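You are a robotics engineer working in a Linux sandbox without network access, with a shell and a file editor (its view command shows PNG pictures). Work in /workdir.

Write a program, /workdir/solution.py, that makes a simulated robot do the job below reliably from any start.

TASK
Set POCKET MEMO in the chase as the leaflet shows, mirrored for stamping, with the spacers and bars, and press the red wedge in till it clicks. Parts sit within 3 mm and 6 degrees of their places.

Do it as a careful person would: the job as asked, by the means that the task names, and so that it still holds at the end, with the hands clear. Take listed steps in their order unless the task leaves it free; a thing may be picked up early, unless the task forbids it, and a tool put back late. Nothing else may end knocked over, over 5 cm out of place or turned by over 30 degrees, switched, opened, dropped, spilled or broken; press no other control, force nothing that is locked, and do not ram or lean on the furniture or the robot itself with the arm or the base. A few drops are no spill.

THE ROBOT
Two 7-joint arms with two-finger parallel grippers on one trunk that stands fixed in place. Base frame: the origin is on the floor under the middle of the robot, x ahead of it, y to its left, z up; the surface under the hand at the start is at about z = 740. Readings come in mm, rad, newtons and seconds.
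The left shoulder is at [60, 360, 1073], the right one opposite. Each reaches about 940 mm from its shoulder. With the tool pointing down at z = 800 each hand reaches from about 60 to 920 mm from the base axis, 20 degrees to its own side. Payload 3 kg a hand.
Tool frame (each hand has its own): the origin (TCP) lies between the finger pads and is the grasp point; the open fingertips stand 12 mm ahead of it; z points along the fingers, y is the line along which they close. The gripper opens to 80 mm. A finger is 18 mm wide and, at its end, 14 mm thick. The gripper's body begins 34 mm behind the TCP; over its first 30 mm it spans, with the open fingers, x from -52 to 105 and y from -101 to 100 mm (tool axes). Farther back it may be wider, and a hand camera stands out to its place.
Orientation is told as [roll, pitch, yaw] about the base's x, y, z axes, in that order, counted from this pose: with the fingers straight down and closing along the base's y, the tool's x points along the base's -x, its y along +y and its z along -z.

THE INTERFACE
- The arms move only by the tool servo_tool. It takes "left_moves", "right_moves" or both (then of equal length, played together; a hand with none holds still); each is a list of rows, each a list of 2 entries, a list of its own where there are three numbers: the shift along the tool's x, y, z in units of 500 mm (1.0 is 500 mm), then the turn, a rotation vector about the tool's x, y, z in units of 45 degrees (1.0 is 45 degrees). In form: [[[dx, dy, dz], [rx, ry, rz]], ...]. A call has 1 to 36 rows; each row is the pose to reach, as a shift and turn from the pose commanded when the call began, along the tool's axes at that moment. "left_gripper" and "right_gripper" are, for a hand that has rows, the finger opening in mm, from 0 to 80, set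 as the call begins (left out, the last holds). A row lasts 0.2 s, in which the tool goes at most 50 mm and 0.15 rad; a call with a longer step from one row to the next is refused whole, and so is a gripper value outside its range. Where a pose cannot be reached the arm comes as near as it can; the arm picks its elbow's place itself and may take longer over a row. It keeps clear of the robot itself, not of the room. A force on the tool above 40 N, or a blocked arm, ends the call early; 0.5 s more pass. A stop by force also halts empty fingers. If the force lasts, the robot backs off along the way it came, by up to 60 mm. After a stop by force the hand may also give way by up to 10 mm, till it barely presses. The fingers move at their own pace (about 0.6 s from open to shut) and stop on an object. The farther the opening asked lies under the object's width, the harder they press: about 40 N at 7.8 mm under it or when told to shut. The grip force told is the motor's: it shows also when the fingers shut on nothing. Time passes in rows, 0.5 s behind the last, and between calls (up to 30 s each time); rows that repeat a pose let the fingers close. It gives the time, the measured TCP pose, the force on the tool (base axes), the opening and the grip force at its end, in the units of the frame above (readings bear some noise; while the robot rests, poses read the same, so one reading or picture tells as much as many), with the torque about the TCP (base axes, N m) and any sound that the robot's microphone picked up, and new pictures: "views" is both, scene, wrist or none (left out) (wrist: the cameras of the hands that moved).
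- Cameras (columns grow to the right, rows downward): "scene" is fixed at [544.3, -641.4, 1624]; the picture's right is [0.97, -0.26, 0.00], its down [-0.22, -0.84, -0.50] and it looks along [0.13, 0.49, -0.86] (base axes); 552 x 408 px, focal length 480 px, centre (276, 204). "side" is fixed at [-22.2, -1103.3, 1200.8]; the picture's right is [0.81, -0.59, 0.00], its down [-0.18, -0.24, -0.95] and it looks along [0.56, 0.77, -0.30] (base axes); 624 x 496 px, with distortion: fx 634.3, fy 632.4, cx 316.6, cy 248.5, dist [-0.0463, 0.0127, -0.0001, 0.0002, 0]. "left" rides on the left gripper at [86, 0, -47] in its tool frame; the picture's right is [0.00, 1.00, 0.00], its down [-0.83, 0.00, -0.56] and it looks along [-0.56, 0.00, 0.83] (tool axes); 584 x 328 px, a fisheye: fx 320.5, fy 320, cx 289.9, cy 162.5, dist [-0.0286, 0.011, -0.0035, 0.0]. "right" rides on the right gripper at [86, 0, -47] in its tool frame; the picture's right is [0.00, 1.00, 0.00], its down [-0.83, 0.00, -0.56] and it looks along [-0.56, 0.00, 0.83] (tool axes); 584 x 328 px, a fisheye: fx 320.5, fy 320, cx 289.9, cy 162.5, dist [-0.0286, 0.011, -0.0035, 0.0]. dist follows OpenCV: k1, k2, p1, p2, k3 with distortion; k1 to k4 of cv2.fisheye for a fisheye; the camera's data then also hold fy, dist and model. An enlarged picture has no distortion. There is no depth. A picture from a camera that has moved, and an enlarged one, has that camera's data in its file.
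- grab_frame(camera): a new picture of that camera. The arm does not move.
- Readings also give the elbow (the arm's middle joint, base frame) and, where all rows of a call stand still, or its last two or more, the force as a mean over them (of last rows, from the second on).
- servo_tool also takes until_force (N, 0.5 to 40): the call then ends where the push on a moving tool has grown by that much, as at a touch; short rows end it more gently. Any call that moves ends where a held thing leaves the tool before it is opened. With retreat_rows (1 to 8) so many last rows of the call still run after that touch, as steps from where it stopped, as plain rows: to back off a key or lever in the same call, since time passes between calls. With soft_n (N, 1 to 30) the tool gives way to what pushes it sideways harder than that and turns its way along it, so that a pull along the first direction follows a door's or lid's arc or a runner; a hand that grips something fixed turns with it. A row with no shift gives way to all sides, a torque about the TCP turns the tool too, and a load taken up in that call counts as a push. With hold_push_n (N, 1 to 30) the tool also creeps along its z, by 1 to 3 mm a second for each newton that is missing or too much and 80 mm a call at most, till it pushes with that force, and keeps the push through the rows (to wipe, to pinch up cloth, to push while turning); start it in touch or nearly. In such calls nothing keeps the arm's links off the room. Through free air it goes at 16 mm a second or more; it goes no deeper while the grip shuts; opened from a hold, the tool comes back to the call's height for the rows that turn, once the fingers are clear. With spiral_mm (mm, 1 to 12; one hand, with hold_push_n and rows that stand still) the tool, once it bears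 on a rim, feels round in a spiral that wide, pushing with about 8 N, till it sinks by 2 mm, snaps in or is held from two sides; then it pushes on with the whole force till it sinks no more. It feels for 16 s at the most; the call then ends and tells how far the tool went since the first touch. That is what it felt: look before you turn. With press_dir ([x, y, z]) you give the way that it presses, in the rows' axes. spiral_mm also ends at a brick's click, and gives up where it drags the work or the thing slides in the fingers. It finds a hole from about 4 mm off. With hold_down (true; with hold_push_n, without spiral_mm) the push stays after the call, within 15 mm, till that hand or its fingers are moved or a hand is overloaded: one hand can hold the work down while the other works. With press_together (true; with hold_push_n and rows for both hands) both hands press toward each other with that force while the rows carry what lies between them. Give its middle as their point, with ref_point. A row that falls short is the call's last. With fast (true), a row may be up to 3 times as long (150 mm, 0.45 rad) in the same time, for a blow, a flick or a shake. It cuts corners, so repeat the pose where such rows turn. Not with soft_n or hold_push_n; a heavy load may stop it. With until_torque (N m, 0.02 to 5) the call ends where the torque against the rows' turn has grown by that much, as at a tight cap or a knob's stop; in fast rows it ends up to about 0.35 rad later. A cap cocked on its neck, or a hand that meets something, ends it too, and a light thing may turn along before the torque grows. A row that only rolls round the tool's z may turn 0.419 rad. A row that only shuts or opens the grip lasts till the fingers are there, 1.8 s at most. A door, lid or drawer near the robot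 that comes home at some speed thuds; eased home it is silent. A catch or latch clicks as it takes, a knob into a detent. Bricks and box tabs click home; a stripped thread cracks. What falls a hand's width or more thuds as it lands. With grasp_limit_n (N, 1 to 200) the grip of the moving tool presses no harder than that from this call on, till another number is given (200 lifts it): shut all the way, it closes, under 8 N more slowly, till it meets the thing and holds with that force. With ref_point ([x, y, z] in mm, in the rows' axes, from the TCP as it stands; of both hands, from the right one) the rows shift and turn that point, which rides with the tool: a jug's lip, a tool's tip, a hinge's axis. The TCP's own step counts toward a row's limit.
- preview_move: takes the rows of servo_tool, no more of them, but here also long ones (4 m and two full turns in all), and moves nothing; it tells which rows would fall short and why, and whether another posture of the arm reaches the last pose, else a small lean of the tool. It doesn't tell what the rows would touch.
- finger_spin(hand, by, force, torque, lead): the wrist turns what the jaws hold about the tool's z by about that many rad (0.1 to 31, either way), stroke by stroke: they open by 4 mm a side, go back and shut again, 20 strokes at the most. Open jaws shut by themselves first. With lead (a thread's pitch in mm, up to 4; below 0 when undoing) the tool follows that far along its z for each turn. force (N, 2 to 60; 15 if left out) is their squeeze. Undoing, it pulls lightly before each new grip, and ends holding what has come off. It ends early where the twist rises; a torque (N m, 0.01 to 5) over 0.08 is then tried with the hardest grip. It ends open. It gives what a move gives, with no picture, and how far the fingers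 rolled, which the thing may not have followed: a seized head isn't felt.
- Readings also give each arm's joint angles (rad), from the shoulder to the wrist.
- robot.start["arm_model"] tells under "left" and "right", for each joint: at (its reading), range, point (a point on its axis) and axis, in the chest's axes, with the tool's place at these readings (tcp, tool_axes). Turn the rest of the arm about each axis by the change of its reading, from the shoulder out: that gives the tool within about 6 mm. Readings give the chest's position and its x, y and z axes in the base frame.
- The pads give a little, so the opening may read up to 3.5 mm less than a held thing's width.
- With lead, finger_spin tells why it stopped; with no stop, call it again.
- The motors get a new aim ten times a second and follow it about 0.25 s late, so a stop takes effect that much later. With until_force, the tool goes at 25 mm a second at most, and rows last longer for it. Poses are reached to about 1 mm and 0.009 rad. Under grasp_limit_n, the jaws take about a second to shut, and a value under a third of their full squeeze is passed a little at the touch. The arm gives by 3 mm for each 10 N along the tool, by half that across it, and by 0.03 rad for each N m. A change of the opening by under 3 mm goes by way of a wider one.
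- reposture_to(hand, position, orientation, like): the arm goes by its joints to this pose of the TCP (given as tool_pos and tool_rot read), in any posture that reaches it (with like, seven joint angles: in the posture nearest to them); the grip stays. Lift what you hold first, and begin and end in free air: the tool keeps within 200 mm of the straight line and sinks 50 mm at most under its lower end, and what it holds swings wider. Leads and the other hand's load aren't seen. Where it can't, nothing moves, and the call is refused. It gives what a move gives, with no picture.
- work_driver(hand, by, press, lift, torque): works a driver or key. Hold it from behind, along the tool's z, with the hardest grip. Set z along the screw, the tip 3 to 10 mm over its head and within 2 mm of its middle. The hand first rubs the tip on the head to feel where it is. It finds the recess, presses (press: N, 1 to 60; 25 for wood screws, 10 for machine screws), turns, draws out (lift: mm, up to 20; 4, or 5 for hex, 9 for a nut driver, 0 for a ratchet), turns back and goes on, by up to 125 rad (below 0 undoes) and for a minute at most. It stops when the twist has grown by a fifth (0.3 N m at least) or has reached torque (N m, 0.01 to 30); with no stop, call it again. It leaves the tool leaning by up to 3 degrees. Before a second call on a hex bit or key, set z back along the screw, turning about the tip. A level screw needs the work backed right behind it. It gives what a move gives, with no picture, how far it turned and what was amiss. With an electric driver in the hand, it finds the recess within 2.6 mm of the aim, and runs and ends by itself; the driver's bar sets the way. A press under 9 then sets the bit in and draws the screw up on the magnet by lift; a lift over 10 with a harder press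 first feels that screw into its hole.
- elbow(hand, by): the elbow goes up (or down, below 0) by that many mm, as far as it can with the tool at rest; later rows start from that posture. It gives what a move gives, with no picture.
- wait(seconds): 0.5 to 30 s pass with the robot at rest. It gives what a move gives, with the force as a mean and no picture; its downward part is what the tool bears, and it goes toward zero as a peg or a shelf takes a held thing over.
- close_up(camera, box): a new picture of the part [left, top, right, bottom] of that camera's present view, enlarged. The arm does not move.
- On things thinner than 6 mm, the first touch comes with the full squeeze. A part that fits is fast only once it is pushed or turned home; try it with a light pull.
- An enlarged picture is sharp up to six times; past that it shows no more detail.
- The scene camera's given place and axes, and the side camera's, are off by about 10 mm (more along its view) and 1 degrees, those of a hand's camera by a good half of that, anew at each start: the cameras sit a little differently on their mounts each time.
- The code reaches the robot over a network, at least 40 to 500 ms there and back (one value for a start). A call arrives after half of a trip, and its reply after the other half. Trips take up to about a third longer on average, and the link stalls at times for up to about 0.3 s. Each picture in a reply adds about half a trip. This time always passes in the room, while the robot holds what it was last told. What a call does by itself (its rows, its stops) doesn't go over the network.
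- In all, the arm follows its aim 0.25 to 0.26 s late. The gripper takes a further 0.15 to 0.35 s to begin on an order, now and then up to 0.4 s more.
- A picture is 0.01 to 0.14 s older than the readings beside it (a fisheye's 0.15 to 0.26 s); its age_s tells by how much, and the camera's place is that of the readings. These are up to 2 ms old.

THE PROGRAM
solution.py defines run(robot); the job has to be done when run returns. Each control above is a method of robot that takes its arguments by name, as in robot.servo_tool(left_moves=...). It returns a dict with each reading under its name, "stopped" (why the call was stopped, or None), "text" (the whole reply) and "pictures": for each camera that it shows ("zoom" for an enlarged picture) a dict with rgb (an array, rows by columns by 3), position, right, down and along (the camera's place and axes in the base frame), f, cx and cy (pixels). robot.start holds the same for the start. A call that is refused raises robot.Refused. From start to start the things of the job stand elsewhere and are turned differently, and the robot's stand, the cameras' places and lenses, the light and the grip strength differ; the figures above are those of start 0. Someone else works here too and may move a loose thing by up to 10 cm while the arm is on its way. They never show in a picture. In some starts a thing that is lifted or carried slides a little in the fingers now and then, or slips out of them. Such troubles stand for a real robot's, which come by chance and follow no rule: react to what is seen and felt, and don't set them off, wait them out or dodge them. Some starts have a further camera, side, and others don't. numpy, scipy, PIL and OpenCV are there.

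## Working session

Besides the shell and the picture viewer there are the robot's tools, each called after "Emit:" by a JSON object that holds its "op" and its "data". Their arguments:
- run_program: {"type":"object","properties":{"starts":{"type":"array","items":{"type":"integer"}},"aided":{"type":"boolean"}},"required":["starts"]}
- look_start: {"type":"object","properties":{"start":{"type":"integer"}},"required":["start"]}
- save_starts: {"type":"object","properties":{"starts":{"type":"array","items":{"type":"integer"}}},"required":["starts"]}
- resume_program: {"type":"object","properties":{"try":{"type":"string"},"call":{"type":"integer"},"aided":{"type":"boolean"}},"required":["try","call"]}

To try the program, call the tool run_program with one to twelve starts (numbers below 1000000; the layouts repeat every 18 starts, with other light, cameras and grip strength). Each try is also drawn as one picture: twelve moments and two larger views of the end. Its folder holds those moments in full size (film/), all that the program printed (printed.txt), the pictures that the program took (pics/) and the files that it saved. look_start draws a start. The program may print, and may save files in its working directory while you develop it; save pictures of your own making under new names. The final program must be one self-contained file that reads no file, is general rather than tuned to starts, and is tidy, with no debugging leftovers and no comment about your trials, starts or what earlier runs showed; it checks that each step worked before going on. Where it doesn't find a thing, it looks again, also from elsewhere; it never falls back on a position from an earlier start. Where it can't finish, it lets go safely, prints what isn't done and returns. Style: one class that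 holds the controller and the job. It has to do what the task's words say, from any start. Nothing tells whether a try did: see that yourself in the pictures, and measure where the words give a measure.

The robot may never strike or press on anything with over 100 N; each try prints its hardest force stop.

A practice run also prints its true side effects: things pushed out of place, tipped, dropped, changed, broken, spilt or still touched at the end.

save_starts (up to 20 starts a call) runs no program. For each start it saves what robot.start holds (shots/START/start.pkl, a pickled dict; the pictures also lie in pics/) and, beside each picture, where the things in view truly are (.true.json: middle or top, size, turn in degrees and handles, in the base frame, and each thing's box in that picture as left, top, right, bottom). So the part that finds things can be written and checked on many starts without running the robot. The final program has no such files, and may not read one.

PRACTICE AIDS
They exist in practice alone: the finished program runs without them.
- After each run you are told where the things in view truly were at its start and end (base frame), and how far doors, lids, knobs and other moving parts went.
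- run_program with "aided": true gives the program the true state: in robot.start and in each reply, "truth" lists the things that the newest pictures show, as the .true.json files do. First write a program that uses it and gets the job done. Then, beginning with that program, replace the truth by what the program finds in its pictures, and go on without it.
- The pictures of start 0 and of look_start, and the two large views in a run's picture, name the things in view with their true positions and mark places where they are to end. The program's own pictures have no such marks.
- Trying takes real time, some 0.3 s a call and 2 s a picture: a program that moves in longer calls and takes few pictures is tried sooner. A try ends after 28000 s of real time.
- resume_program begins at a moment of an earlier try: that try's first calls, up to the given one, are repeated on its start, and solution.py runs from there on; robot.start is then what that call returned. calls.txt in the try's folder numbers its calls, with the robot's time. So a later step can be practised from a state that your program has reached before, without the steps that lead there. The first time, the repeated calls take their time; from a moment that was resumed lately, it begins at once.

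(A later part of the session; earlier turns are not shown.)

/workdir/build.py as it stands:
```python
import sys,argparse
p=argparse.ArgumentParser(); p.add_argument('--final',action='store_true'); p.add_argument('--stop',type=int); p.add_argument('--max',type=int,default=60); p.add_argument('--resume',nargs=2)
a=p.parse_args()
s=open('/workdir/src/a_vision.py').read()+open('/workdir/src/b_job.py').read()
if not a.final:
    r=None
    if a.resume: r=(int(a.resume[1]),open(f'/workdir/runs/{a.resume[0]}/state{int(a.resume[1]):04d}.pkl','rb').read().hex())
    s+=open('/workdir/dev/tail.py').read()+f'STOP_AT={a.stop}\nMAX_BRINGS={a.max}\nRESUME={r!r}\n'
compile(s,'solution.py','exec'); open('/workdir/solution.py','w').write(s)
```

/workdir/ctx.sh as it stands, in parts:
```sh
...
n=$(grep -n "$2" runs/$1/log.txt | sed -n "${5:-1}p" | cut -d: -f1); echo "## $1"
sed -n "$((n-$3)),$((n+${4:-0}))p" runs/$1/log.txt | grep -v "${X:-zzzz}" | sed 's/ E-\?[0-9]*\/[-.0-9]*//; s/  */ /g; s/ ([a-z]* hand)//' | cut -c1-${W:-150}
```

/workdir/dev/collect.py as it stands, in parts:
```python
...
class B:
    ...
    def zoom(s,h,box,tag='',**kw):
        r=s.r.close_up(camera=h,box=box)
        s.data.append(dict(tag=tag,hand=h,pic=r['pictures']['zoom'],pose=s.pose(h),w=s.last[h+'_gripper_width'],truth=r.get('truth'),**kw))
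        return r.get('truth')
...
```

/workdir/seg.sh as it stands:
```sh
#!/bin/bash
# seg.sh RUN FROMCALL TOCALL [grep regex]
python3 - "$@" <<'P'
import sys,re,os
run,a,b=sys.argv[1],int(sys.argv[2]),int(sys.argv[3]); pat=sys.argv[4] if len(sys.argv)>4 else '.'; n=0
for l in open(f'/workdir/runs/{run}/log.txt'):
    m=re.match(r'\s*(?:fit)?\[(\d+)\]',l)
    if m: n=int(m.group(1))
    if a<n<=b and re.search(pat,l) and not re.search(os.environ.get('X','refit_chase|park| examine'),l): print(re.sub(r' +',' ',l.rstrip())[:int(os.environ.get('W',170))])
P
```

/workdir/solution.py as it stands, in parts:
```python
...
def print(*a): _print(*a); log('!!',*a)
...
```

Emit:
{"op": "resume_program", "data": {"try": "044_start62", "call": 320, "aided": true}}

```text
start 62: the program ran to its end; ended at 720 s after 40 calls; force stops 0; side effects: none; picture: runs/045_start62/film.png
truly, at the start (base frame, mm): letter p type middle [873.0, -307.0, 752.0], turned -96.0 degrees; letter o type middle [704.0, -481.0, 752.0], turned -107.0 degrees; letter c type middle [702.0, 222.0, 756.0], turned -93.0 degrees; letter k type middle [656.0, -271.0, 756.0], turned 0.0 degrees; letter e type middle [544.0, 101.0, 752.0], turned 86.0 degrees; letter t type middle [529.0, 37.0, 752.0], turned 36.0 degrees; blank spacer middle [744.0, -398.0, 748.0], turned 142.0 degrees; letter m type middle [857.0, 250.0, 752.0], turned 32.0 degrees; letter e type middle [750.0, 326.0, 752.0], turned -65.0 degrees; letter m type middle [800.0, 35.0, 752.0], turned 97.0 degrees; letter o type middle [773.0, -77.0, 752.0], turned -76.0 degrees; blank spacer middle [587.0, 277.0, 748.0], turned 176.0 degrees; wide bar middle [635.0, 432.0, 747.0], turned 124.0 degrees; narrow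 bar middle [659.0, -404.0, 747.0], turned 86.0 degrees; locking wedge middle [705.0, -422.0, 748.0], turned 78.0 degrees; type galley middle [713.0, 181.0, 744.0], turned -91.0 degrees
truly, at the end (base frame, mm): letter p type middle [702.0, -72.0, 760.0], turned -90.0 degrees; letter o type middle [702.0, -55.0, 760.0], turned 90.0 degrees; letter c type middle [702.0, -37.0, 760.0], turned -90.0 degrees; letter k type middle [702.0, -20.0, 760.0], turned -90.0 degrees; letter e type middle [544.0, 101.0, 752.0], turned 86.0 degrees; letter t type middle [702.0, 12.0, 760.0], turned -90.0 degrees; blank spacer middle [663.0, -74.0, 756.0], turned -90.0 degrees; letter m type middle [857.0, 250.0, 752.0], turned 32.0 degrees; letter e type middle [702.0, -4.0, 760.0], turned -90.0 degrees; letter m type middle [800.0, 35.0, 752.0], turned 97.0 degrees; letter o type middle [773.0, -77.0, 752.0], turned -76.0 degrees; blank spacer middle [587.0, 277.0, 748.0], turned 176.0 degrees; wide bar middle [683.0, -30.0, 755.0], turned 90.0 degrees; narrow bar middle [659.0, -404.0, 747.0], turned 86.0 degrees; locking wedge middle [705.0, -422.0, 748.0], turned 78.0 degrees
Stopped, as dev stop. Not set: M, E, M, O, spacer, narrow bar, wedge. The wedge is not locked.
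```

```bash
cd /workdir && W=150 X='zzz' ./seg.sh 045_start62 320 920 'push|!!|SLOT' | sed 's/ E-\?[0-9]*\/[-.0-9]*//; s/ ([a-z]* hand)//'
```

```text
[345] t692 r push (625.3 -73.5 774.3 y90.1 p0.0 r0.0) e[ 0.5 -0.5 -0.6] F[-0.5, -0.3, -0.4] w0.0
[346] t695 r push (639.8 -73.5 774.3 y90.1 p0.0 r0.0) e[-0.3 0.3 -0.8] F[0.1, 0.0, 0.0] w0.0
[347] t697 r push (636.8 -73.5 790.3 y90.1 p0.0 r0.0) e[-0.1 0.6 0. ] F[-0.2, -0.5, 0.7] w0.0
 SLOT spacer (-4.5 0.1 -0.0 y-0.1 p0.0 r0.0) ('vs true', [-0.7, -0.0], -90.0, 0, [748.0, 765.0])
[352] t706 r push (656.3 -50.8 765.3 y90.0 p0.0 r0.0) e[ 0.3 0.1 -1.6] F[-0.6, -0.2, 0.0] w0.2
[353] t709 r push (656.3 -60.9 765.3 y90.0 p0.0 r0.0) e[-0.3 1.6 -0.2] F[-0.6, 3.0, 0.2] w0.2
[354] t711 r push (656.3 -57.9 790.3 y90.0 p0.0 r0.0) e[-0.1 -0.5 -0.6] F[-0.5, 0.6, -0.4] w0.2
 SLOT spacer (-0.1 -0.2 -0.0 y0.0 p0.0 r0.0) ('vs true', [0.1, 0.4], -90.0, 0, [748.0, 765.0])
!! Stopped, as dev stop. Not set: M, E, M, O, spacer, narrow bar, wedge. The wedge is not locked.
```

```bash
cd /workdir && python3 build.py --final && awk 'length>120' solution.py | wc -l && wc -l solution.py && python3 - <<'P'
import ast,re,collections
s=open('solution.py').read(); t=ast.parse(s)
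c=collections.Counter(re.findall(r'\w+',s))
names={n.name for n in ast.walk(t) if isinstance(n,(ast.FunctionDef,ast.ClassDef))}|{n.id for n in ast.walk(t) if isinstance(n,ast.Name) and isinstance(n.ctx,ast.Store)}
print('once:',[n for n in names if c[n]==1])
for f in ast.walk(t):
    if isinstance(f,ast.FunctionDef):
        st={n.id for n in ast.walk(f) if isinstance(n,ast.Name) and isinstance(n.ctx,ast.Store)}|{a.arg for a in f.args.args}
        ld={n.id for n in ast.walk(f) if isinstance(n,ast.Name) and isinstance(n.ctx,ast.Load)}
        if st-ld-{'_','self'}: print(f.name,st-ld)
print(re.findall(r'(?i)truth|open\(|pickle|trial\w*|start \d',s))
P
mkdir -p keep/src_046 && cp src/*.py keep/src_046/ && cp solution.py keep/final_046.py; ls runs | sed 's/.*start//' | sort -nu | tr '\n' ' '
```

```text
0
1510 solution.py
once: ['run', '__init__']
['trials', 'trials', 'trials', 'trials', 'open(', 'open(', 'open(']
0 1 2 3 4 5 6 7 8 9 10 11 12 13 14 15 16 17 18 19 20 21 22 23 24 25 26 28 29 32 36 37 38 39 40 41 42 44 45 46 47 49 50 51 52 53 54 55 56 57 58 59 60 61 62 63 64 65 66 67 68 69 70 71 72 
```

Emit:
{"op": "run_program", "data": {"starts": [73,74,75,76,77,78,79,80,81,82,83,84]}}

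```text
start 73: the program ran to its end; ended at 967 s after 521 calls; force stops 0; side effects: none; picture: runs/046_start73/film.png
truly, at the start (base frame, mm): letter p type middle [790.0, -504.0, 752.0], turned 170.0 degrees; letter o type middle [756.0, -82.0, 752.0], turned 144.0 degrees; letter c type middle [575.0, 182.0, 752.0], turned -80.0 degrees; letter k type middle [748.0, -474.0, 752.0], turned 91.0 degrees; letter e type middle [585.0, 234.0, 752.0], turned -88.0 degrees; letter t type middle [709.0, -351.0, 756.0], turned -145.0 degrees; blank spacer middle [628.0, -461.0, 748.0], turned -115.0 degrees; letter m type middle [610.0, 103.0, 756.0], turned -91.0 degrees; letter e type middle [721.0, 203.0, 752.0], turned 110.0 degrees; letter m type middle [491.0, 200.0, 752.0], turned 3.0 degrees; letter o type middle [480.0, -169.0, 752.0], turned 27.0 degrees; blank spacer middle [709.0, 122.0, 752.0], turned 96.0 degrees; wide bar middle [489.0, -96.0, 747.0], turned -27.0 degrees; narrow bar middle [607.0, -579.0, 747.0], turned -99.0 degrees; locking wedge middle [703.0, -467.0, 748.0], turned 95.0 degrees; type galley middle [652.0, 58.0, 744.0], turned -90.0 degrees
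truly, at the end (base frame, mm): letter p type middle [652.0, -172.0, 760.0], turned -90.0 degrees; letter o type middle [615.0, -102.0, 760.0], turned 90.0 degrees; letter c type middle [652.0, -138.0, 760.0], turned -90.0 degrees; letter k type middle [652.0, -121.0, 760.0], turned -90.0 degrees; letter e type middle [653.0, -104.0, 760.0], turned -90.0 degrees; letter t type middle [653.0, -89.0, 760.0], turned -90.0 degrees; blank spacer middle [615.0, -87.0, 756.0], turned 90.0 degrees; letter m type middle [614.0, -158.0, 760.0], turned -90.0 degrees; letter e type middle [614.0, -140.0, 760.0], turned -90.0 degrees; letter m type middle [614.0, -122.0, 760.0], turned -90.0 degrees; letter o type middle [652.0, -155.0, 760.0], turned 90.0 degrees; blank spacer middle [614.0, -174.0, 756.0], turned 90.0 degrees; wide bar middle [633.0, -130.0, 755.0], turned 90.0 degrees; narrow bar middle [598.0, -130.0, 755.0], turned -90.0 degrees; locking wedge middle [585.0, -130.0, 757.0], turned 90.0 degrees; letter f type middle [612.0, -253.0, 756.0], turned -94.0 degrees
Trying again: the M has moved.
All is in place, and the wedge has clicked.

start 74: the program ran to its end; ended at 1080 s after 522 calls; force stops 0; side effects: none; picture: runs/046_start74/film.png
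truly, at the start (base frame, mm): letter p type middle [578.0, -374.0, 752.0], turned 1.0 degrees; letter o type middle [401.0, -190.0, 752.0], turned -48.0 degrees; letter c type middle [539.0, 314.0, 752.0], turned -42.0 degrees; letter k type middle [521.0, 28.0, 752.0], turned 9.0 degrees; letter e type middle [589.0, 336.0, 752.0], turned 54.0 degrees; letter t type middle [459.0, -244.0, 752.0], turned 85.0 degrees; blank spacer middle [771.0, -147.0, 748.0], turned -144.0 degrees; letter m type middle [634.0, 260.0, 756.0], turned -140.0 degrees; letter e type middle [623.0, 103.0, 752.0], turned 89.0 degrees; letter m type middle [590.0, 198.0, 756.0], turned -171.0 degrees; letter o type middle [626.0, -364.0, 752.0], turned -171.0 degrees; blank spacer middle [713.0, 77.0, 748.0], turned 10.0 degrees; wide bar middle [548.0, 393.0, 747.0], turned -25.0 degrees; narrow bar middle [842.0, -208.0, 747.0], turned -131.0 degrees; locking wedge middle [711.0, -401.0, 748.0], turned 79.0 degrees; letter f type middle [595.0, -120.0, 756.0], turned -95.0 degrees
truly, at the end (base frame, mm): letter p type middle [652.0, -22.0, 760.0], turned -90.0 degrees; letter o type middle [614.0, 48.0, 760.0], turned -90.0 degrees; letter c type middle [652.0, 13.0, 760.0], turned -90.0 degrees; letter k type middle [652.0, 30.0, 760.0], turned -90.0 degrees; letter e type middle [652.0, 46.0, 760.0], turned -90.0 degrees; letter t type middle [652.0, 61.0, 760.0], turned -90.0 degrees; blank spacer middle [614.0, 63.0, 756.0], turned -90.0 degrees; letter m type middle [614.0, -7.0, 760.0], turned -90.0 degrees; letter e type middle [614.0, 10.0, 760.0], turned -90.0 degrees; letter m type middle [614.0, 28.0, 760.0], turned -90.0 degrees; letter o type middle [652.0, -5.0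, 760.0], turned 90.0 degrees; blank spacer middle [614.0, -24.0, 756.0], turned -90.0 degrees; wide bar middle [633.0, 20.0, 755.0], turned -90.0 degrees; narrow bar middle [598.0, 20.0, 755.0], turned 90.0 degrees; locking wedge middle [585.0, 20.0, 757.0], turned 90.0 degrees
All is in place, and the wedge has clicked.

start 75: the program ran to its end; ended at 1051 s after 535 calls; force stops 0; side effects: none; picture: runs/046_start75/film.png
truly, at the start (base frame, mm): letter p type middle [776.0, -405.0, 752.0], turned 165.0 degrees; letter o type middle [767.0, -459.0, 752.0], turned -50.0 degrees; letter c type middle [634.0, 263.0, 752.0], turned 0.0 degrees; letter k type middle [507.0, -339.0, 752.0], turned -52.0 degrees; letter e type middle [480.0, 45.0, 752.0], turned -129.0 degrees; letter t type middle [527.0, -63.0, 752.0], turned -94.0 degrees; blank spacer middle [720.0, -318.0, 752.0], turned 171.0 degrees; letter m type middle [460.0, -48.0, 752.0], turned -45.0 degrees; letter e type middle [731.0, -138.0, 752.0], turned -175.0 degrees; letter m type middle [372.0, 63.0, 752.0], turned -176.0 degrees; letter o type middle [461.0, -293.0, 752.0], turned 122.0 degrees; blank spacer middle [511.0, -174.0, 748.0], turned -158.0 degrees; wide bar middle [435.0, 305.0, 747.0], turned 22.0 degrees; narrow bar middle [658.0, -440.0, 747.0], turned -23.0 degrees; locking wedge middle [495.0, -415.0, 748.0], turned 35.0 degrees; letter f type middle [595.0, -220.0, 756.0], turned -95.0 degrees
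truly, at the end (base frame, mm): letter p type middle [652.0, -122.0, 760.0], turned -90.0 degrees; letter o type middle [652.0, -105.0, 760.0], turned -90.0 degrees; letter c type middle [652.0, -87.0, 760.0], turned -90.0 degrees; letter k type middle [652.0, -70.0, 760.0], turned -90.0 degrees; letter e type middle [652.0, -54.0, 760.0], turned -90.0 degrees; letter t type middle [652.0, -39.0, 760.0], turned -90.0 degrees; blank spacer middle [614.0, -124.0, 756.0], turned -90.0 degrees; letter m type middle [614.0, -72.0, 760.0], turned -90.0 degrees; letter e type middle [614.0, -90.0, 760.0], turned -90.0 degrees; letter m type middle [614.0, -107.0, 760.0], turned -90.0 degrees; letter o type middle [614.0, -52.0, 760.0], turned -90.0 degrees; blank spacer middle [614.0, -36.0, 756.0], turned 90.0 degrees; wide bar middle [633.0, -80.0, 755.0], turned -90.0 degrees; narrow bar middle [598.0, -79.0, 755.0], turned -90.0 degrees; locking wedge middle [585.0, -80.0, 757.0], turned -90.0 degrees; letter f type middle [595.0, -220.0, 756.0], turned -95.0 degrees
All is in place, and the wedge has clicked.

start 76: the program ran to its end; ended at 1004 s after 585 calls; force stops 0; side effects: none; picture: runs/046_start76/film.png
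truly, at the start (base frame, mm): letter p type middle [823.0, -310.0, 752.0], turned 109.0 degrees; letter o type middle [602.0, -463.0, 752.0], turned -120.0 degrees; letter c type middle [573.0, 110.0, 756.0], turned 170.0 degrees; letter k type middle [481.0, -457.0, 752.0], turned -99.0 degrees; letter e type middle [448.0, 53.0, 752.0], turned 47.0 degrees; letter t type middle [646.0, -487.0, 752.0], turned 38.0 degrees; blank spacer middle [643.0, -286.0, 752.0], turned -145.0 degrees; letter m type middle [443.0, 99.0, 752.0], turned -69.0 degrees; letter e type middle [490.0, 82.0, 752.0], turned -125.0 degrees; letter m type middle [512.0, -56.0, 752.0], turned -76.0 degrees; letter o type middle [722.0, -324.0, 756.0], turned 28.0 degrees; blank spacer middle [741.0, -143.0, 748.0], turned -140.0 degrees; wide bar middle [479.0, 150.0, 747.0], turned -176.0 degrees; narrow bar middle [483.0, -165.0, 747.0], turned -40.0 degrees; locking wedge middle [830.0, -492.0, 748.0], turned 113.0 degrees; letter f type middle [595.0, -270.0, 756.0], turned -95.0 degrees
truly, at the end (base frame, mm): letter p type middle [652.0, -172.0, 760.0], turned -90.0 degrees; letter o type middle [614.0, -103.0, 760.0], turned -90.0 degrees; letter c type middle [652.0, -138.0, 760.0], turned -90.0 degrees; letter k type middle [652.0, -121.0, 760.0], turned -90.0 degrees; letter e type middle [652.0, -105.0, 760.0], turned -90.0 degrees; letter t type middle [652.0, -90.0, 760.0], turned -90.0 degrees; blank spacer middle [614.0, -87.0, 756.0], turned -90.0 degrees; letter m type middle [614.0, -158.0, 760.0], turned -90.0 degrees; letter e type middle [614.0, -140.0, 760.0], turned -90.0 degrees; letter m type middle [614.0, -123.0, 760.0], turned -90.0 degrees; letter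 o type middle [652.0, -156.0, 760.0], turned 90.0 degrees; blank spacer middle [614.0, -174.0, 756.0], turned 90.0 degrees; wide bar middle [633.0, -131.0, 755.0], turned 90.0 degrees; narrow bar middle [598.0, -130.0, 755.0], turned 90.0 degrees; locking wedge middle [585.0, -130.0, 757.0], turned 90.0 degrees; letter f type middle [595.0, -270.0, 756.0], turned -95.0 degrees
Trying again: the M has moved.
All is in place, and the wedge has clicked.

start 77: the program ran to its end; ended at 1102 s after 591 calls; force stops 0; side effects: none; picture: runs/046_start77/film.png
truly, at the start (base frame, mm): letter p type middle [512.0, -53.0, 752.0], turned 44.0 degrees; letter o type middle [776.0, -306.0, 756.0], turned -141.0 degrees; letter c type middle [772.0, 48.0, 752.0], turned -36.0 degrees; letter k type middle [785.0, -75.0, 752.0], turned -109.0 degrees; letter e type middle [535.0, 204.0, 752.0], turned -135.0 degrees; letter t type middle [712.0, -214.0, 756.0], turned 153.0 degrees; blank spacer middle [623.0, -431.0, 748.0], turned -96.0 degrees; letter m type middle [562.0, -152.0, 752.0], turned 51.0 degrees; letter e type middle [704.0, 201.0, 756.0], turned 24.0 degrees; letter m type middle [659.0, 101.0, 756.0], turned -170.0 degrees; letter o type middle [714.0, -292.0, 756.0], turned -9.0 degrees; blank spacer middle [621.0, 324.0, 748.0], turned 140.0 degrees; wide bar middle [760.0, 353.0, 747.0], turned 178.0 degrees; narrow bar middle [469.0, -374.0, 747.0], turned 27.0 degrees; locking wedge middle [796.0, -439.0, 748.0], turned -37.0 degrees; letter f type middle [655.0, -205.0, 756.0], turned -95.0 degrees
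truly, at the end (base frame, mm): letter p type middle [702.0, -72.0, 760.0], turned -90.0 degrees; letter o type middle [664.0, -2.0, 760.0], turned -90.0 degrees; letter c type middle [702.0, -37.0, 760.0], turned -90.0 degrees; letter k type middle [702.0, -20.0, 760.0], turned -90.0 degrees; letter e type middle [664.0, -40.0, 760.0], turned -90.0 degrees; letter t type middle [702.0, 11.0, 760.0], turned -90.0 degrees; blank spacer middle [664.0, -74.0, 756.0], turned 90.0 degrees; letter m type middle [664.0, -22.0, 760.0], turned -90.0 degrees; letter e type middle [702.0, -4.0, 760.0], turned -90.0 degrees; letter m type middle [664.0, -58.0, 760.0], turned -90.0 degrees; letter o type middle [702.0, -55.0, 760.0], turned -90.0 degrees; blank spacer middle [664.0, 13.0, 756.0], turned 90.0 degrees; wide bar middle [683.0, -30.0, 755.0], turned 90.0 degrees; narrow bar middle [648.0, -30.0, 755.0], turned -90.0 degrees; locking wedge middle [635.0, -30.0, 757.0], turned -90.0 degrees
Trying again: the T found nothing to rest against.
Trying again: the E has moved.
All is in place, and the wedge has clicked.

start 78: the program ran to its end; ended at 1250 s after 593 calls; force stops 0; side effects: none; picture: runs/046_start78/film.png
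truly, at the start (base frame, mm): letter p type middle [640.0, -448.0, 752.0], turned 18.0 degrees; letter o type middle [674.0, -355.0, 752.0], turned -66.0 degrees; letter c type middle [867.0, 291.0, 752.0], turned 2.0 degrees; letter k type middle [807.0, -293.0, 752.0], turned 123.0 degrees; letter e type middle [552.0, 206.0, 752.0], turned 100.0 degrees; letter t type middle [692.0, -201.0, 756.0], turned 145.0 degrees; blank spacer middle [809.0, -357.0, 748.0], turned -161.0 degrees; letter m type middle [597.0, 364.0, 752.0], turned 88.0 degrees; letter e type middle [686.0, 432.0, 752.0], turned 161.0 degrees; letter m type middle [781.0, 5.0, 752.0], turned -139.0 degrees; letter o type middle [606.0, -394.0, 752.0], turned 131.0 degrees; blank spacer middle [579.0, -21.0, 748.0], turned 142.0 degrees; wide bar middle [684.0, 363.0, 747.0], turned 34.0 degrees; narrow bar middle [724.0, -410.0, 747.0], turned 92.0 degrees; locking wedge middle [474.0, -103.0, 748.0], turned 34.0 degrees; type galley middle [700.0, 215.0, 744.0], turned -90.0 degrees
truly, at the end (base frame, mm): letter p type middle [702.0, -22.0, 760.0], turned -90.0 degrees; letter o type middle [664.0, 48.0, 760.0], turned -90.0 degrees; letter c type middle [702.0, 12.0, 760.0], turned -90.0 degrees; letter k type middle [702.0, 30.0, 760.0], turned -90.0 degrees; letter e type middle [664.0, 10.0, 760.0], turned -90.0 degrees; letter t type middle [702.0, 61.0, 760.0], turned -90.0 degrees; blank spacer middle [664.0, 64.0, 756.0], turned -90.0 degrees; letter m type middle [664.0, -7.0, 760.0], turned -90.0 degrees; letter e type middle [702.0, 46.0, 760.0], turned -90.0 degrees; letter m type middle [664.0, 28.0, 760.0], turned -90.0 degrees; letter o type middle [702.0, -5.0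, 760.0], turned 90.0 degrees; blank spacer middle [664.0, -24.0, 756.0], turned -90.0 degrees; wide bar middle [683.0, 19.0, 755.0], turned -90.0 degrees; narrow bar middle [648.0, 20.0, 755.0], turned 90.0 degrees; locking wedge middle [635.0, 20.0, 757.0], turned 90.0 degrees
Trying again: the M has moved.
All is in place, and the wedge has clicked.

start 79: the program ran to its end; ended at 1380 s after 724 calls; force stops 0; side effects: none; picture: runs/046_start79/film.png
truly, at the start (base frame, mm): letter p type middle [457.0, -290.0, 752.0], turned -79.0 degrees; letter o type middle [444.0, 43.0, 752.0], turned 166.0 degrees; letter c type middle [438.0, 218.0, 752.0], turned 178.0 degrees; letter k type middle [466.0, -132.0, 752.0], turned 104.0 degrees; letter e type middle [574.0, 220.0, 756.0], turned 71.0 degrees; letter t type middle [643.0, -491.0, 752.0], turned 172.0 degrees; blank spacer middle [535.0, -315.0, 752.0], turned 36.0 degrees; letter m type middle [433.0, -65.0, 752.0], turned 95.0 degrees; letter e type middle [433.0, 337.0, 752.0], turned 69.0 degrees; letter m type middle [710.0, 307.0, 752.0], turned 17.0 degrees; letter o type middle [685.0, -88.0, 752.0], turned 10.0 degrees; blank spacer middle [543.0, 304.0, 748.0], turned 77.0 degrees; wide bar middle [608.0, 324.0, 747.0], turned -113.0 degrees; narrow bar middle [468.0, -443.0, 747.0], turned -107.0 degrees; locking wedge middle [778.0, -391.0, 748.0], turned -26.0 degrees; type galley middle [611.0, 157.0, 744.0], turned -93.0 degrees
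truly, at the end (base frame, mm): letter p type middle [602.0, -72.0, 760.0], turned -90.0 degrees; letter o type middle [602.0, -55.0, 760.0], turned 90.0 degrees; letter c type middle [602.0, -38.0, 760.0], turned -90.0 degrees; letter k type middle [602.0, -21.0, 760.0], turned -90.0 degrees; letter e type middle [602.0, -5.0, 760.0], turned -90.0 degrees; letter t type middle [602.0, 11.0, 760.0], turned -90.0 degrees; blank spacer middle [564.0, -74.0, 756.0], turned 90.0 degrees; letter m type middle [564.0, -58.0, 760.0], turned -90.0 degrees; letter e type middle [564.0, -40.0, 760.0], turned -90.0 degrees; letter m type middle [564.0, -23.0, 760.0], turned -90.0 degrees; letter o type middle [564.0, -3.0, 760.0], turned -90.0 degrees; blank spacer middle [564.0, 13.0, 756.0], turned -90.0 degrees; wide bar middle [583.0, -31.0, 755.0], turned 90.0 degrees; narrow bar middle [548.0, -31.0, 755.0], turned 90.0 degrees; locking wedge middle [535.0, -30.0, 757.0], turned -90.0 degrees; letter f type middle [564.0, -186.0, 756.0], turned -99.0 degrees
Trying again: the P has slipped out of the fingers.
Trying again: the O has slipped out of the fingers.
Trying again: the K has slipped out of the fingers.
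Trying again: the K has slipped out of the fingers.
Trying again: the narrow bar met something on its way into the chase.
All is in place, and the wedge has clicked.

start 80: the program ran to its end; ended at 1169 s after 563 calls; force stops 0; side effects: none; picture: runs/046_start80/film.png
truly, at the start (base frame, mm): letter p type middle [873.0, -307.0, 752.0], turned -96.0 degrees; letter o type middle [704.0, -481.0, 752.0], turned -107.0 degrees; letter c type middle [702.0, 222.0, 756.0], turned -93.0 degrees; letter k type middle [656.0, -271.0, 756.0], turned 0.0 degrees; letter e type middle [544.0, 101.0, 752.0], turned 86.0 degrees; letter t type middle [529.0, 37.0, 752.0], turned 36.0 degrees; blank spacer middle [744.0, -398.0, 748.0], turned 142.0 degrees; letter m type middle [857.0, 250.0, 752.0], turned 32.0 degrees; letter e type middle [750.0, 326.0, 752.0], turned -65.0 degrees; letter m type middle [800.0, 35.0, 752.0], turned 97.0 degrees; letter o type middle [773.0, -77.0, 752.0], turned -76.0 degrees; blank spacer middle [587.0, 277.0, 748.0], turned 176.0 degrees; wide bar middle [635.0, 432.0, 747.0], turned 124.0 degrees; narrow bar middle [659.0, -404.0, 747.0], turned 86.0 degrees; locking wedge middle [705.0, -422.0, 748.0], turned 78.0 degrees; letter n type middle [768.0, 180.0, 756.0], turned -97.0 degrees
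truly, at the end (base frame, mm): letter p type middle [702.0, -72.0, 760.0], turned -90.0 degrees; letter o type middle [702.0, -55.0, 760.0], turned 90.0 degrees; letter c type middle [702.0, -37.0, 760.0], turned -90.0 degrees; letter k type middle [702.0, -20.0, 760.0], turned -90.0 degrees; letter e type middle [664.0, -40.0, 760.0], turned -90.0 degrees; letter t type middle [702.0, 11.0, 760.0], turned -90.0 degrees; blank spacer middle [664.0, 13.0, 756.0], turned -90.0 degrees; letter m type middle [664.0, -57.0, 760.0], turned -90.0 degrees; letter e type middle [702.0, -4.0, 760.0], turned -90.0 degrees; letter m type middle [664.0, -22.0, 760.0], turned -90.0 degrees; letter o type middle [664.0, -2.0, 760.0], turned 90.0 degrees; blank spacer middle [664.0, -74.0, 756.0], turned 90.0 degrees; wide bar middle [683.0, -30.0, 755.0], turned 90.0 degrees; narrow bar middle [648.0, -30.0, 755.0], turned 90.0 degrees; locking wedge middle [635.0, -30.0, 757.0], turned 90.0 degrees
All is in place, and the wedge has clicked.

start 81: the program ran to its end; ended at 1244 s after 671 calls; force stops 0; side effects: none; picture: runs/046_start81/film.png
truly, at the start (base frame, mm): letter p type middle [793.0, -146.0, 752.0], turned 98.0 degrees; letter o type middle [734.0, -390.0, 752.0], turned 136.0 degrees; letter c type middle [863.0, 257.0, 752.0], turned 112.0 degrees; letter k type middle [681.0, -285.0, 756.0], turned -47.0 degrees; letter e type middle [665.0, 291.0, 752.0], turned 20.0 degrees; letter t type middle [581.0, -116.0, 752.0], turned 30.0 degrees; blank spacer middle [801.0, -445.0, 748.0], turned -81.0 degrees; letter m type middle [816.0, 291.0, 752.0], turned -43.0 degrees; letter e type middle [503.0, 148.0, 752.0],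 turned -133.0 degrees; letter m type middle [674.0, 115.0, 756.0], turned -143.0 degrees; letter o type middle [675.0, -425.0, 752.0], turned 25.0 degrees; blank spacer middle [520.0, 26.0, 748.0], turned 172.0 degrees; wide bar middle [586.0, 259.0, 747.0], turned 26.0 degrees; narrow bar middle [651.0, -529.0, 747.0], turned 170.0 degrees; locking wedge middle [573.0, -376.0, 748.0], turned -106.0 degrees; type galley middle [700.0, 115.0, 744.0], turned -90.0 degrees
truly, at the end (base frame, mm): letter p type middle [702.0, -122.0, 760.0], turned -90.0 degrees; letter o type middle [664.0, -52.0, 760.0], turned 90.0 degrees; letter c type middle [702.0, -87.0, 760.0], turned -90.0 degrees; letter k type middle [702.0, -70.0, 760.0], turned -90.0 degrees; letter e type middle [664.0, -90.0, 760.0], turned -90.0 degrees; letter t type middle [702.0, -38.0, 760.0], turned -90.0 degrees; blank spacer middle [664.0, -37.0, 756.0], turned -90.0 degrees; letter m type middle [664.0, -72.0, 760.0], turned -90.0 degrees; letter e type middle [702.0, -54.0, 760.0], turned -90.0 degrees; letter m type middle [664.0, -107.0, 760.0], turned -90.0 degrees; letter o type middle [702.0, -105.0, 760.0], turned 90.0 degrees; blank spacer middle [664.0, -124.0, 756.0], turned 90.0 degrees; wide bar middle [683.0, -80.0, 755.0], turned -90.0 degrees; narrow bar middle [648.0, -79.0, 755.0], turned 90.0 degrees; locking wedge middle [635.0, -80.0, 757.0], turned -90.0 degrees
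Trying again: the M has slipped out of the fingers.
All is in place, and the wedge has clicked.

start 82: the program ran to its end; ended at 976 s after 552 calls; force stops 0; side effects: none; picture: runs/046_start82/film.png
truly, at the start (base frame, mm): letter p type middle [801.0, 11.0, 752.0], turned 154.0 degrees; letter o type middle [614.0, -291.0, 752.0], turned -41.0 degrees; letter c type middle [788.0, 436.0, 752.0], turned -96.0 degrees; letter k type middle [772.0, -273.0, 752.0], turned -116.0 degrees; letter e type middle [596.0, 404.0, 752.0], turned 84.0 degrees; letter t type middle [551.0, 52.0, 752.0], turned 162.0 degrees; blank spacer middle [822.0, -220.0, 748.0], turned -150.0 degrees; letter m type middle [473.0, 215.0, 752.0], turned -69.0 degrees; letter e type middle [546.0, 376.0, 752.0], turned -101.0 degrees; letter m type middle [787.0, 340.0, 756.0], turned 85.0 degrees; letter o type middle [828.0, -275.0, 752.0], turned 77.0 degrees; blank spacer middle [582.0, 119.0, 748.0], turned -174.0 degrees; wide bar middle [712.0, 454.0, 747.0], turned 117.0 degrees; narrow bar middle [553.0, -164.0, 747.0], turned 92.0 degrees; locking wedge middle [683.0, -263.0, 748.0], turned 162.0 degrees; letter f type middle [645.0, -70.0, 756.0], turned -95.0 degrees
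truly, at the end (base frame, mm): letter p type middle [702.0, 28.0, 760.0], turned -90.0 degrees; letter o type middle [702.0, 45.0, 760.0], turned -90.0 degrees; letter c type middle [702.0, 62.0, 760.0], turned -90.0 degrees; letter k type middle [702.0, 79.0, 760.0], turned -90.0 degrees; letter e type middle [702.0, 96.0, 760.0], turned -90.0 degrees; letter t type middle [702.0, 111.0, 760.0], turned -90.0 degrees; blank spacer middle [664.0, 114.0, 756.0], turned -90.0 degrees; letter m type middle [664.0, 78.0, 760.0], turned -90.0 degrees; letter e type middle [664.0, 60.0, 760.0], turned -90.0 degrees; letter m type middle [664.0, 42.0, 760.0], turned -90.0 degrees; letter o type middle [664.0, 97.0, 760.0], turned 90.0 degrees; blank spacer middle [664.0, 26.0, 756.0], turned 90.0 degrees; wide bar middle [683.0, 70.0, 755.0], turned 90.0 degrees; narrow bar middle [648.0, 70.0, 755.0], turned -90.0 degrees; locking wedge middle [635.0, 70.0, 757.0], turned 90.0 degrees
Trying again: the wide bar met something on its way into the chase.
All is in place, and the wedge has clicked.

start 83: the program ran to its end; ended at 1136 s after 618 calls; force stops 0; side effects: none; picture: runs/046_start83/film.png
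truly, at the start (base frame, mm): letter p type middle [365.0, -308.0, 752.0], turned 64.0 degrees; letter o type middle [444.0, -129.0, 752.0], turned -57.0 degrees; letter c type middle [707.0, 406.0, 752.0], turned -61.0 degrees; letter k type middle [813.0, -213.0, 752.0], turned 31.0 degrees; letter e type middle [607.0, 313.0, 756.0], turned -46.0 degrees; letter t type middle [749.0, -126.0, 752.0], turned 54.0 degrees; blank spacer middle [467.0, -194.0, 748.0], turned -90.0 degrees; letter m type middle [520.0, 421.0, 752.0], turned -154.0 degrees; letter e type middle [384.0, 231.0, 752.0], turned 2.0 degrees; letter m type middle [650.0, 149.0, 752.0], turned 65.0 degrees; letter o type middle [626.0, -181.0, 756.0], turned -174.0 degrees; blank spacer middle [737.0, 191.0, 748.0], turned 134.0 degrees; wide bar middle [439.0, 153.0, 747.0], turned 138.0 degrees; narrow bar middle [731.0, -278.0, 747.0], turned -56.0 degrees; locking wedge middle [651.0, -289.0, 748.0], turned 90.0 degrees; type galley middle [600.0, 265.0, 744.0], turned -90.0 degrees
truly, at the end (base frame, mm): letter p type middle [602.0, 28.0, 760.0], turned -90.0 degrees; letter o type middle [564.0, 98.0, 760.0], turned -90.0 degrees; letter c type middle [602.0, 63.0, 760.0], turned -90.0 degrees; letter k type middle [602.0, 80.0, 760.0], turned -90.0 degrees; letter e type middle [602.0, 96.0, 760.0], turned -90.0 degrees; letter t type middle [602.0, 112.0, 760.0], turned -90.0 degrees; blank spacer middle [564.0, 26.0, 756.0], turned -90.0 degrees; letter m type middle [564.0, 78.0, 760.0], turned -90.0 degrees; letter e type middle [564.0, 60.0, 760.0], turned -90.0 degrees; letter m type middle [564.0, 43.0, 760.0], turned -90.0 degrees; letter o type middle [602.0, 45.0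, 760.0], turned 90.0 degrees; blank spacer middle [564.0, 113.0, 756.0], turned 90.0 degrees; wide bar middle [583.0, 71.0, 755.0], turned -90.0 degrees; narrow bar middle [548.0, 71.0, 755.0], turned -90.0 degrees; locking wedge middle [535.0, 70.0, 757.0], turned 90.0 degrees; type galley middle [600.0, 265.0, 744.0], turned -90.0 degrees
All is in place, and the wedge has clicked.

start 84: the program ran to its end; ended at 1081 s after 631 calls; force stops 0; side effects: none; picture: runs/046_start84/film.png
truly, at the start (base frame, mm): letter p type middle [688.0, -84.0, 752.0], turned -17.0 degrees; letter o type middle [655.0, -250.0, 756.0], turned 55.0 degrees; letter c type middle [434.0, -152.0, 752.0], turned -109.0 degrees; letter k type middle [552.0, -407.0, 752.0], turned 113.0 degrees; letter e type middle [441.0, 68.0, 752.0], turned 103.0 degrees; letter t type middle [668.0, 16.0, 752.0], turned 48.0 degrees; blank spacer middle [458.0, -314.0, 748.0], turned -121.0 degrees; letter m type middle [432.0, -69.0, 752.0], turned -120.0 degrees; letter e type middle [614.0, 306.0, 752.0], turned 2.0 degrees; letter m type middle [609.0, 241.0, 756.0], turned 157.0 degrees; letter o type middle [386.0, -244.0, 752.0], turned 117.0 degrees; blank spacer middle [414.0, 301.0, 748.0], turned 113.0 degrees; wide bar middle [401.0, 256.0, 747.0], turned 14.0 degrees; narrow bar middle [779.0, -396.0, 747.0], turned -110.0 degrees; locking wedge middle [677.0, -381.0, 748.0], turned -138.0 degrees; type galley middle [600.0, 165.0, 744.0], turned -90.0 degrees
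truly, at the end (base frame, mm): letter p type middle [603.0, -72.0, 760.0], turned -90.0 degrees; letter o type middle [603.0, -55.0, 760.0], turned 90.0 degrees; letter c type middle [603.0, -37.0, 760.0], turned -90.0 degrees; letter k type middle [604.0, -20.0, 760.0], turned -90.0 degrees; letter e type middle [604.0, -4.0, 760.0], turned -90.0 degrees; letter t type middle [604.0, 12.0, 760.0], turned -90.0 degrees; blank spacer middle [566.0, 14.0, 756.0], turned 90.0 degrees; letter m type middle [565.0, -57.0, 760.0], turned -90.0 degrees; letter e type middle [565.0, -39.0, 760.0], turned -90.0 degrees; letter m type middle [566.0, -22.0, 760.0], turned -90.0 degrees; letter o type middle [566.0, -2.0, 760.0], turned 90.0 degrees; blank spacer middle [565.0, -73.0, 756.0], turned 90.0 degrees; wide bar middle [584.0, -30.0, 755.0], turned -90.0 degrees; narrow bar middle [549.0, -30.0, 755.0], turned 90.0 degrees; locking wedge middle [536.0, -29.0, 757.0], turned -90.0 degrees; letter f type middle [544.0, -160.0, 756.0], turned -95.0 degrees
Trying again: the P has moved.
All is in place, and the wedge has clicked.
```

```bash
cd /workdir; ls runs/046_start79 runs/046_start79/film | tr '\n' ' '; python3 - <<'P'
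import glob,cv2,numpy as np
ims=[]
for d in sorted(glob.glob('runs/046_start*')):
    f=sorted(glob.glob(d+'/pics/*zoom.png'),key=lambda f:int(f.split('/')[-1].split('_')[0]))[-1]
    im=cv2.resize(cv2.imread(f),(300,300),interpolation=cv2.INTER_AREA); cv2.putText(im,d[-2:],(5,22),0,.8,(255,255,255),2); ims.append(im)
cv2.imwrite('pics/ends046.png',np.vstack([np.hstack(ims[i:i+4]) for i in range(0,12,4)]))
P
```

```text
runs/046_start79: calls.txt film film.png pics printed.txt solution.py  runs/046_start79/film: 00_0s.png 01_41s.png 02_85s.png 03_168s.png 04_236s.png 05_334s.png 06_470s.png 07_660s.png 08_862s.png 09_1062s.png 10_1245s.png 11_1380s.png 
```

View /workdir/runs/046_start79/film.png

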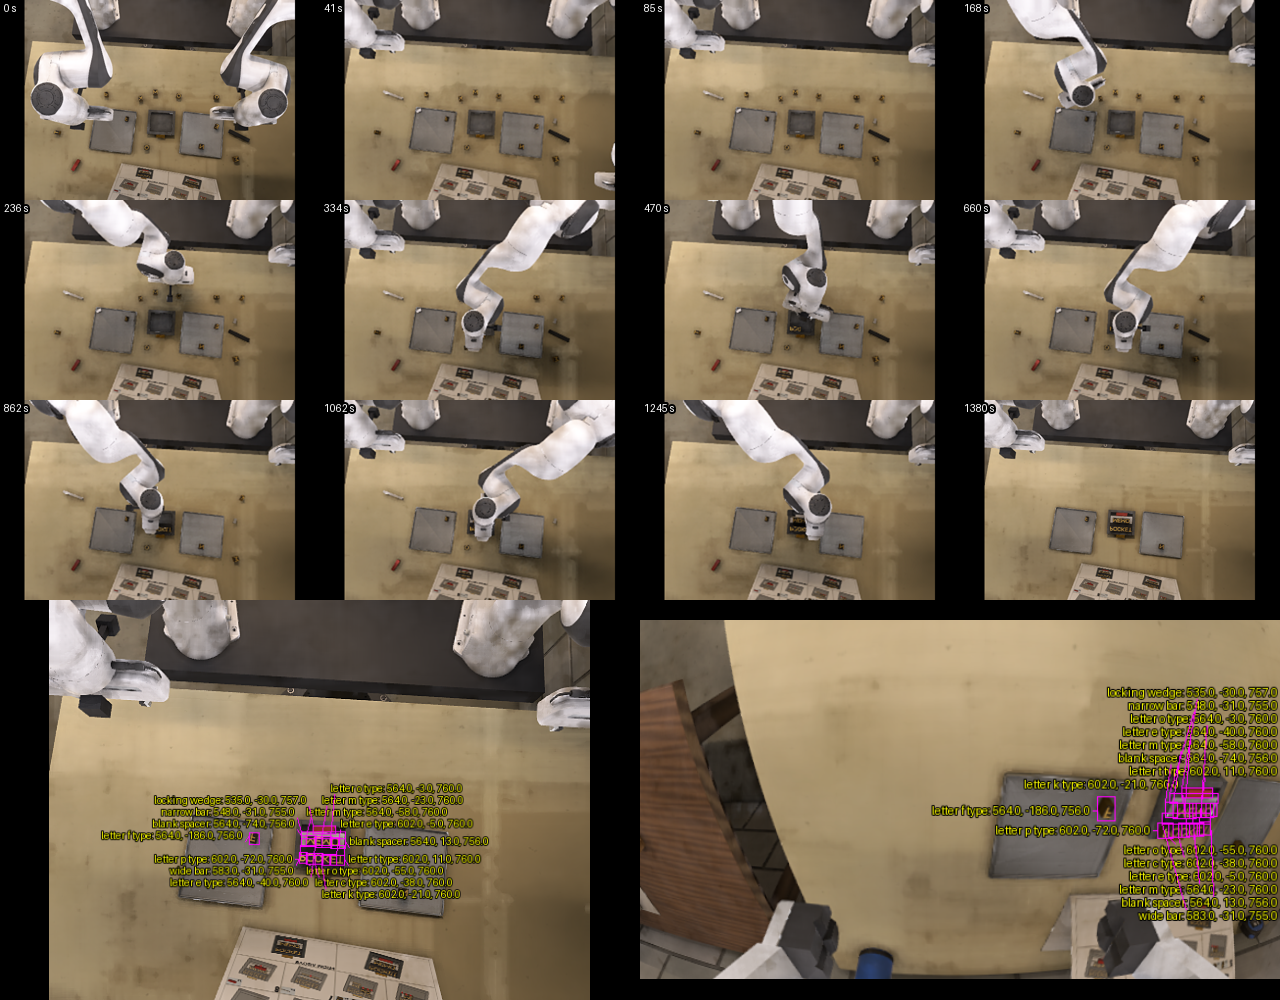

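View /workdir/pics/ends046.png

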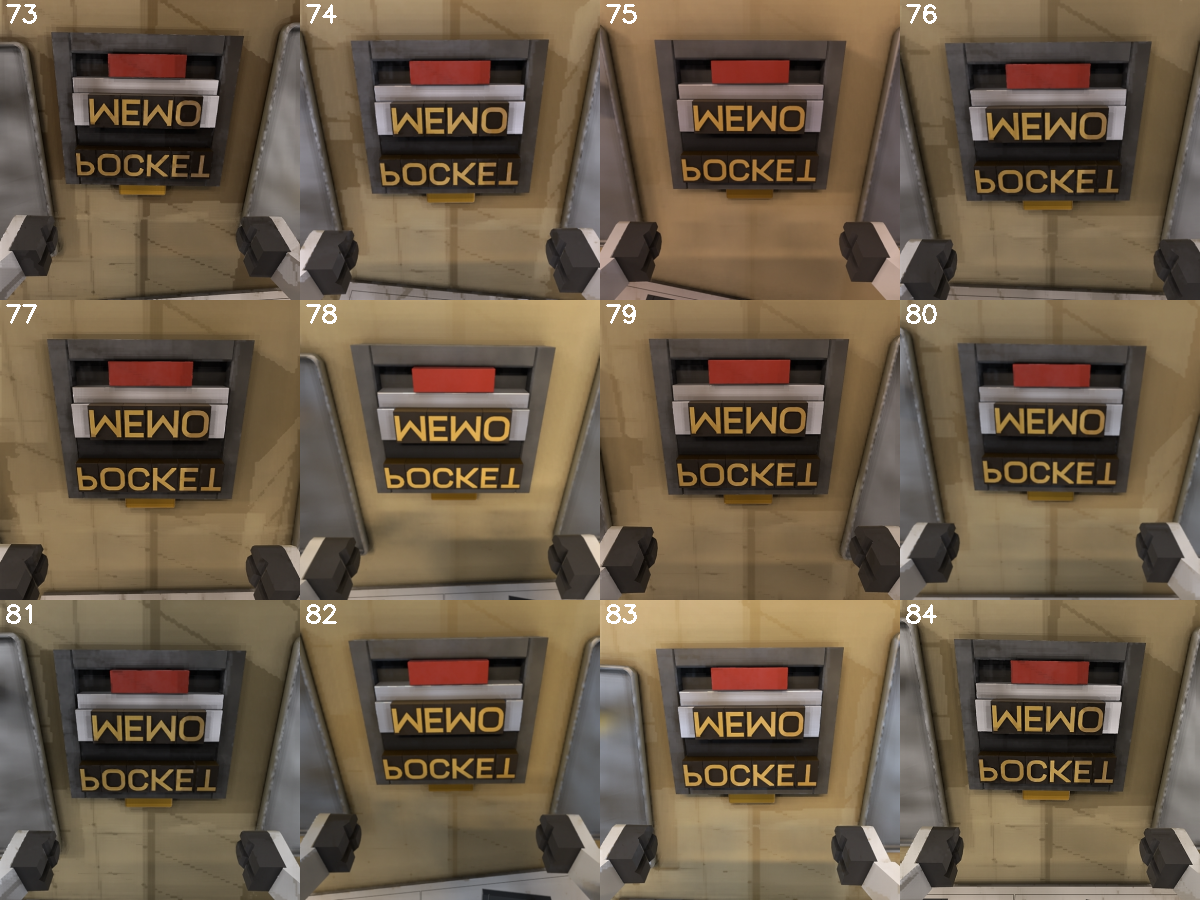

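```bash
cd /workdir && cmp solution.py keep/final_046.py && echo same && wc -l solution.py && python3 -m py_compile solution.py && echo compiled && grep -n -i -E "open\(|truth|pickle|imwrite|\.save\(|debug|start [0-9]|trial" solution.py | head
```

```text
same
1510 solution.py
compiled
310:    trials = np.array([(x, y, 0, 0, 0, angle) for x, y, angle in product(shifts, shifts, turns)]) @ basis.T
311:    votes = np.zeros(len(trials))
317:            index = np.rint(2 * edge_motion(view, scan, pose[:3, 3]) @ trials.T).astype(int)
320:    pose = nudged(pose, trials[votes.argmax()])
947:        def in_the_open(pose, solids):
955:            if in_the_open(pose, self.forme()):
961:            for score, pose in [hit for hit in hits if in_the_open(hit[1], solids)][:5]:
```

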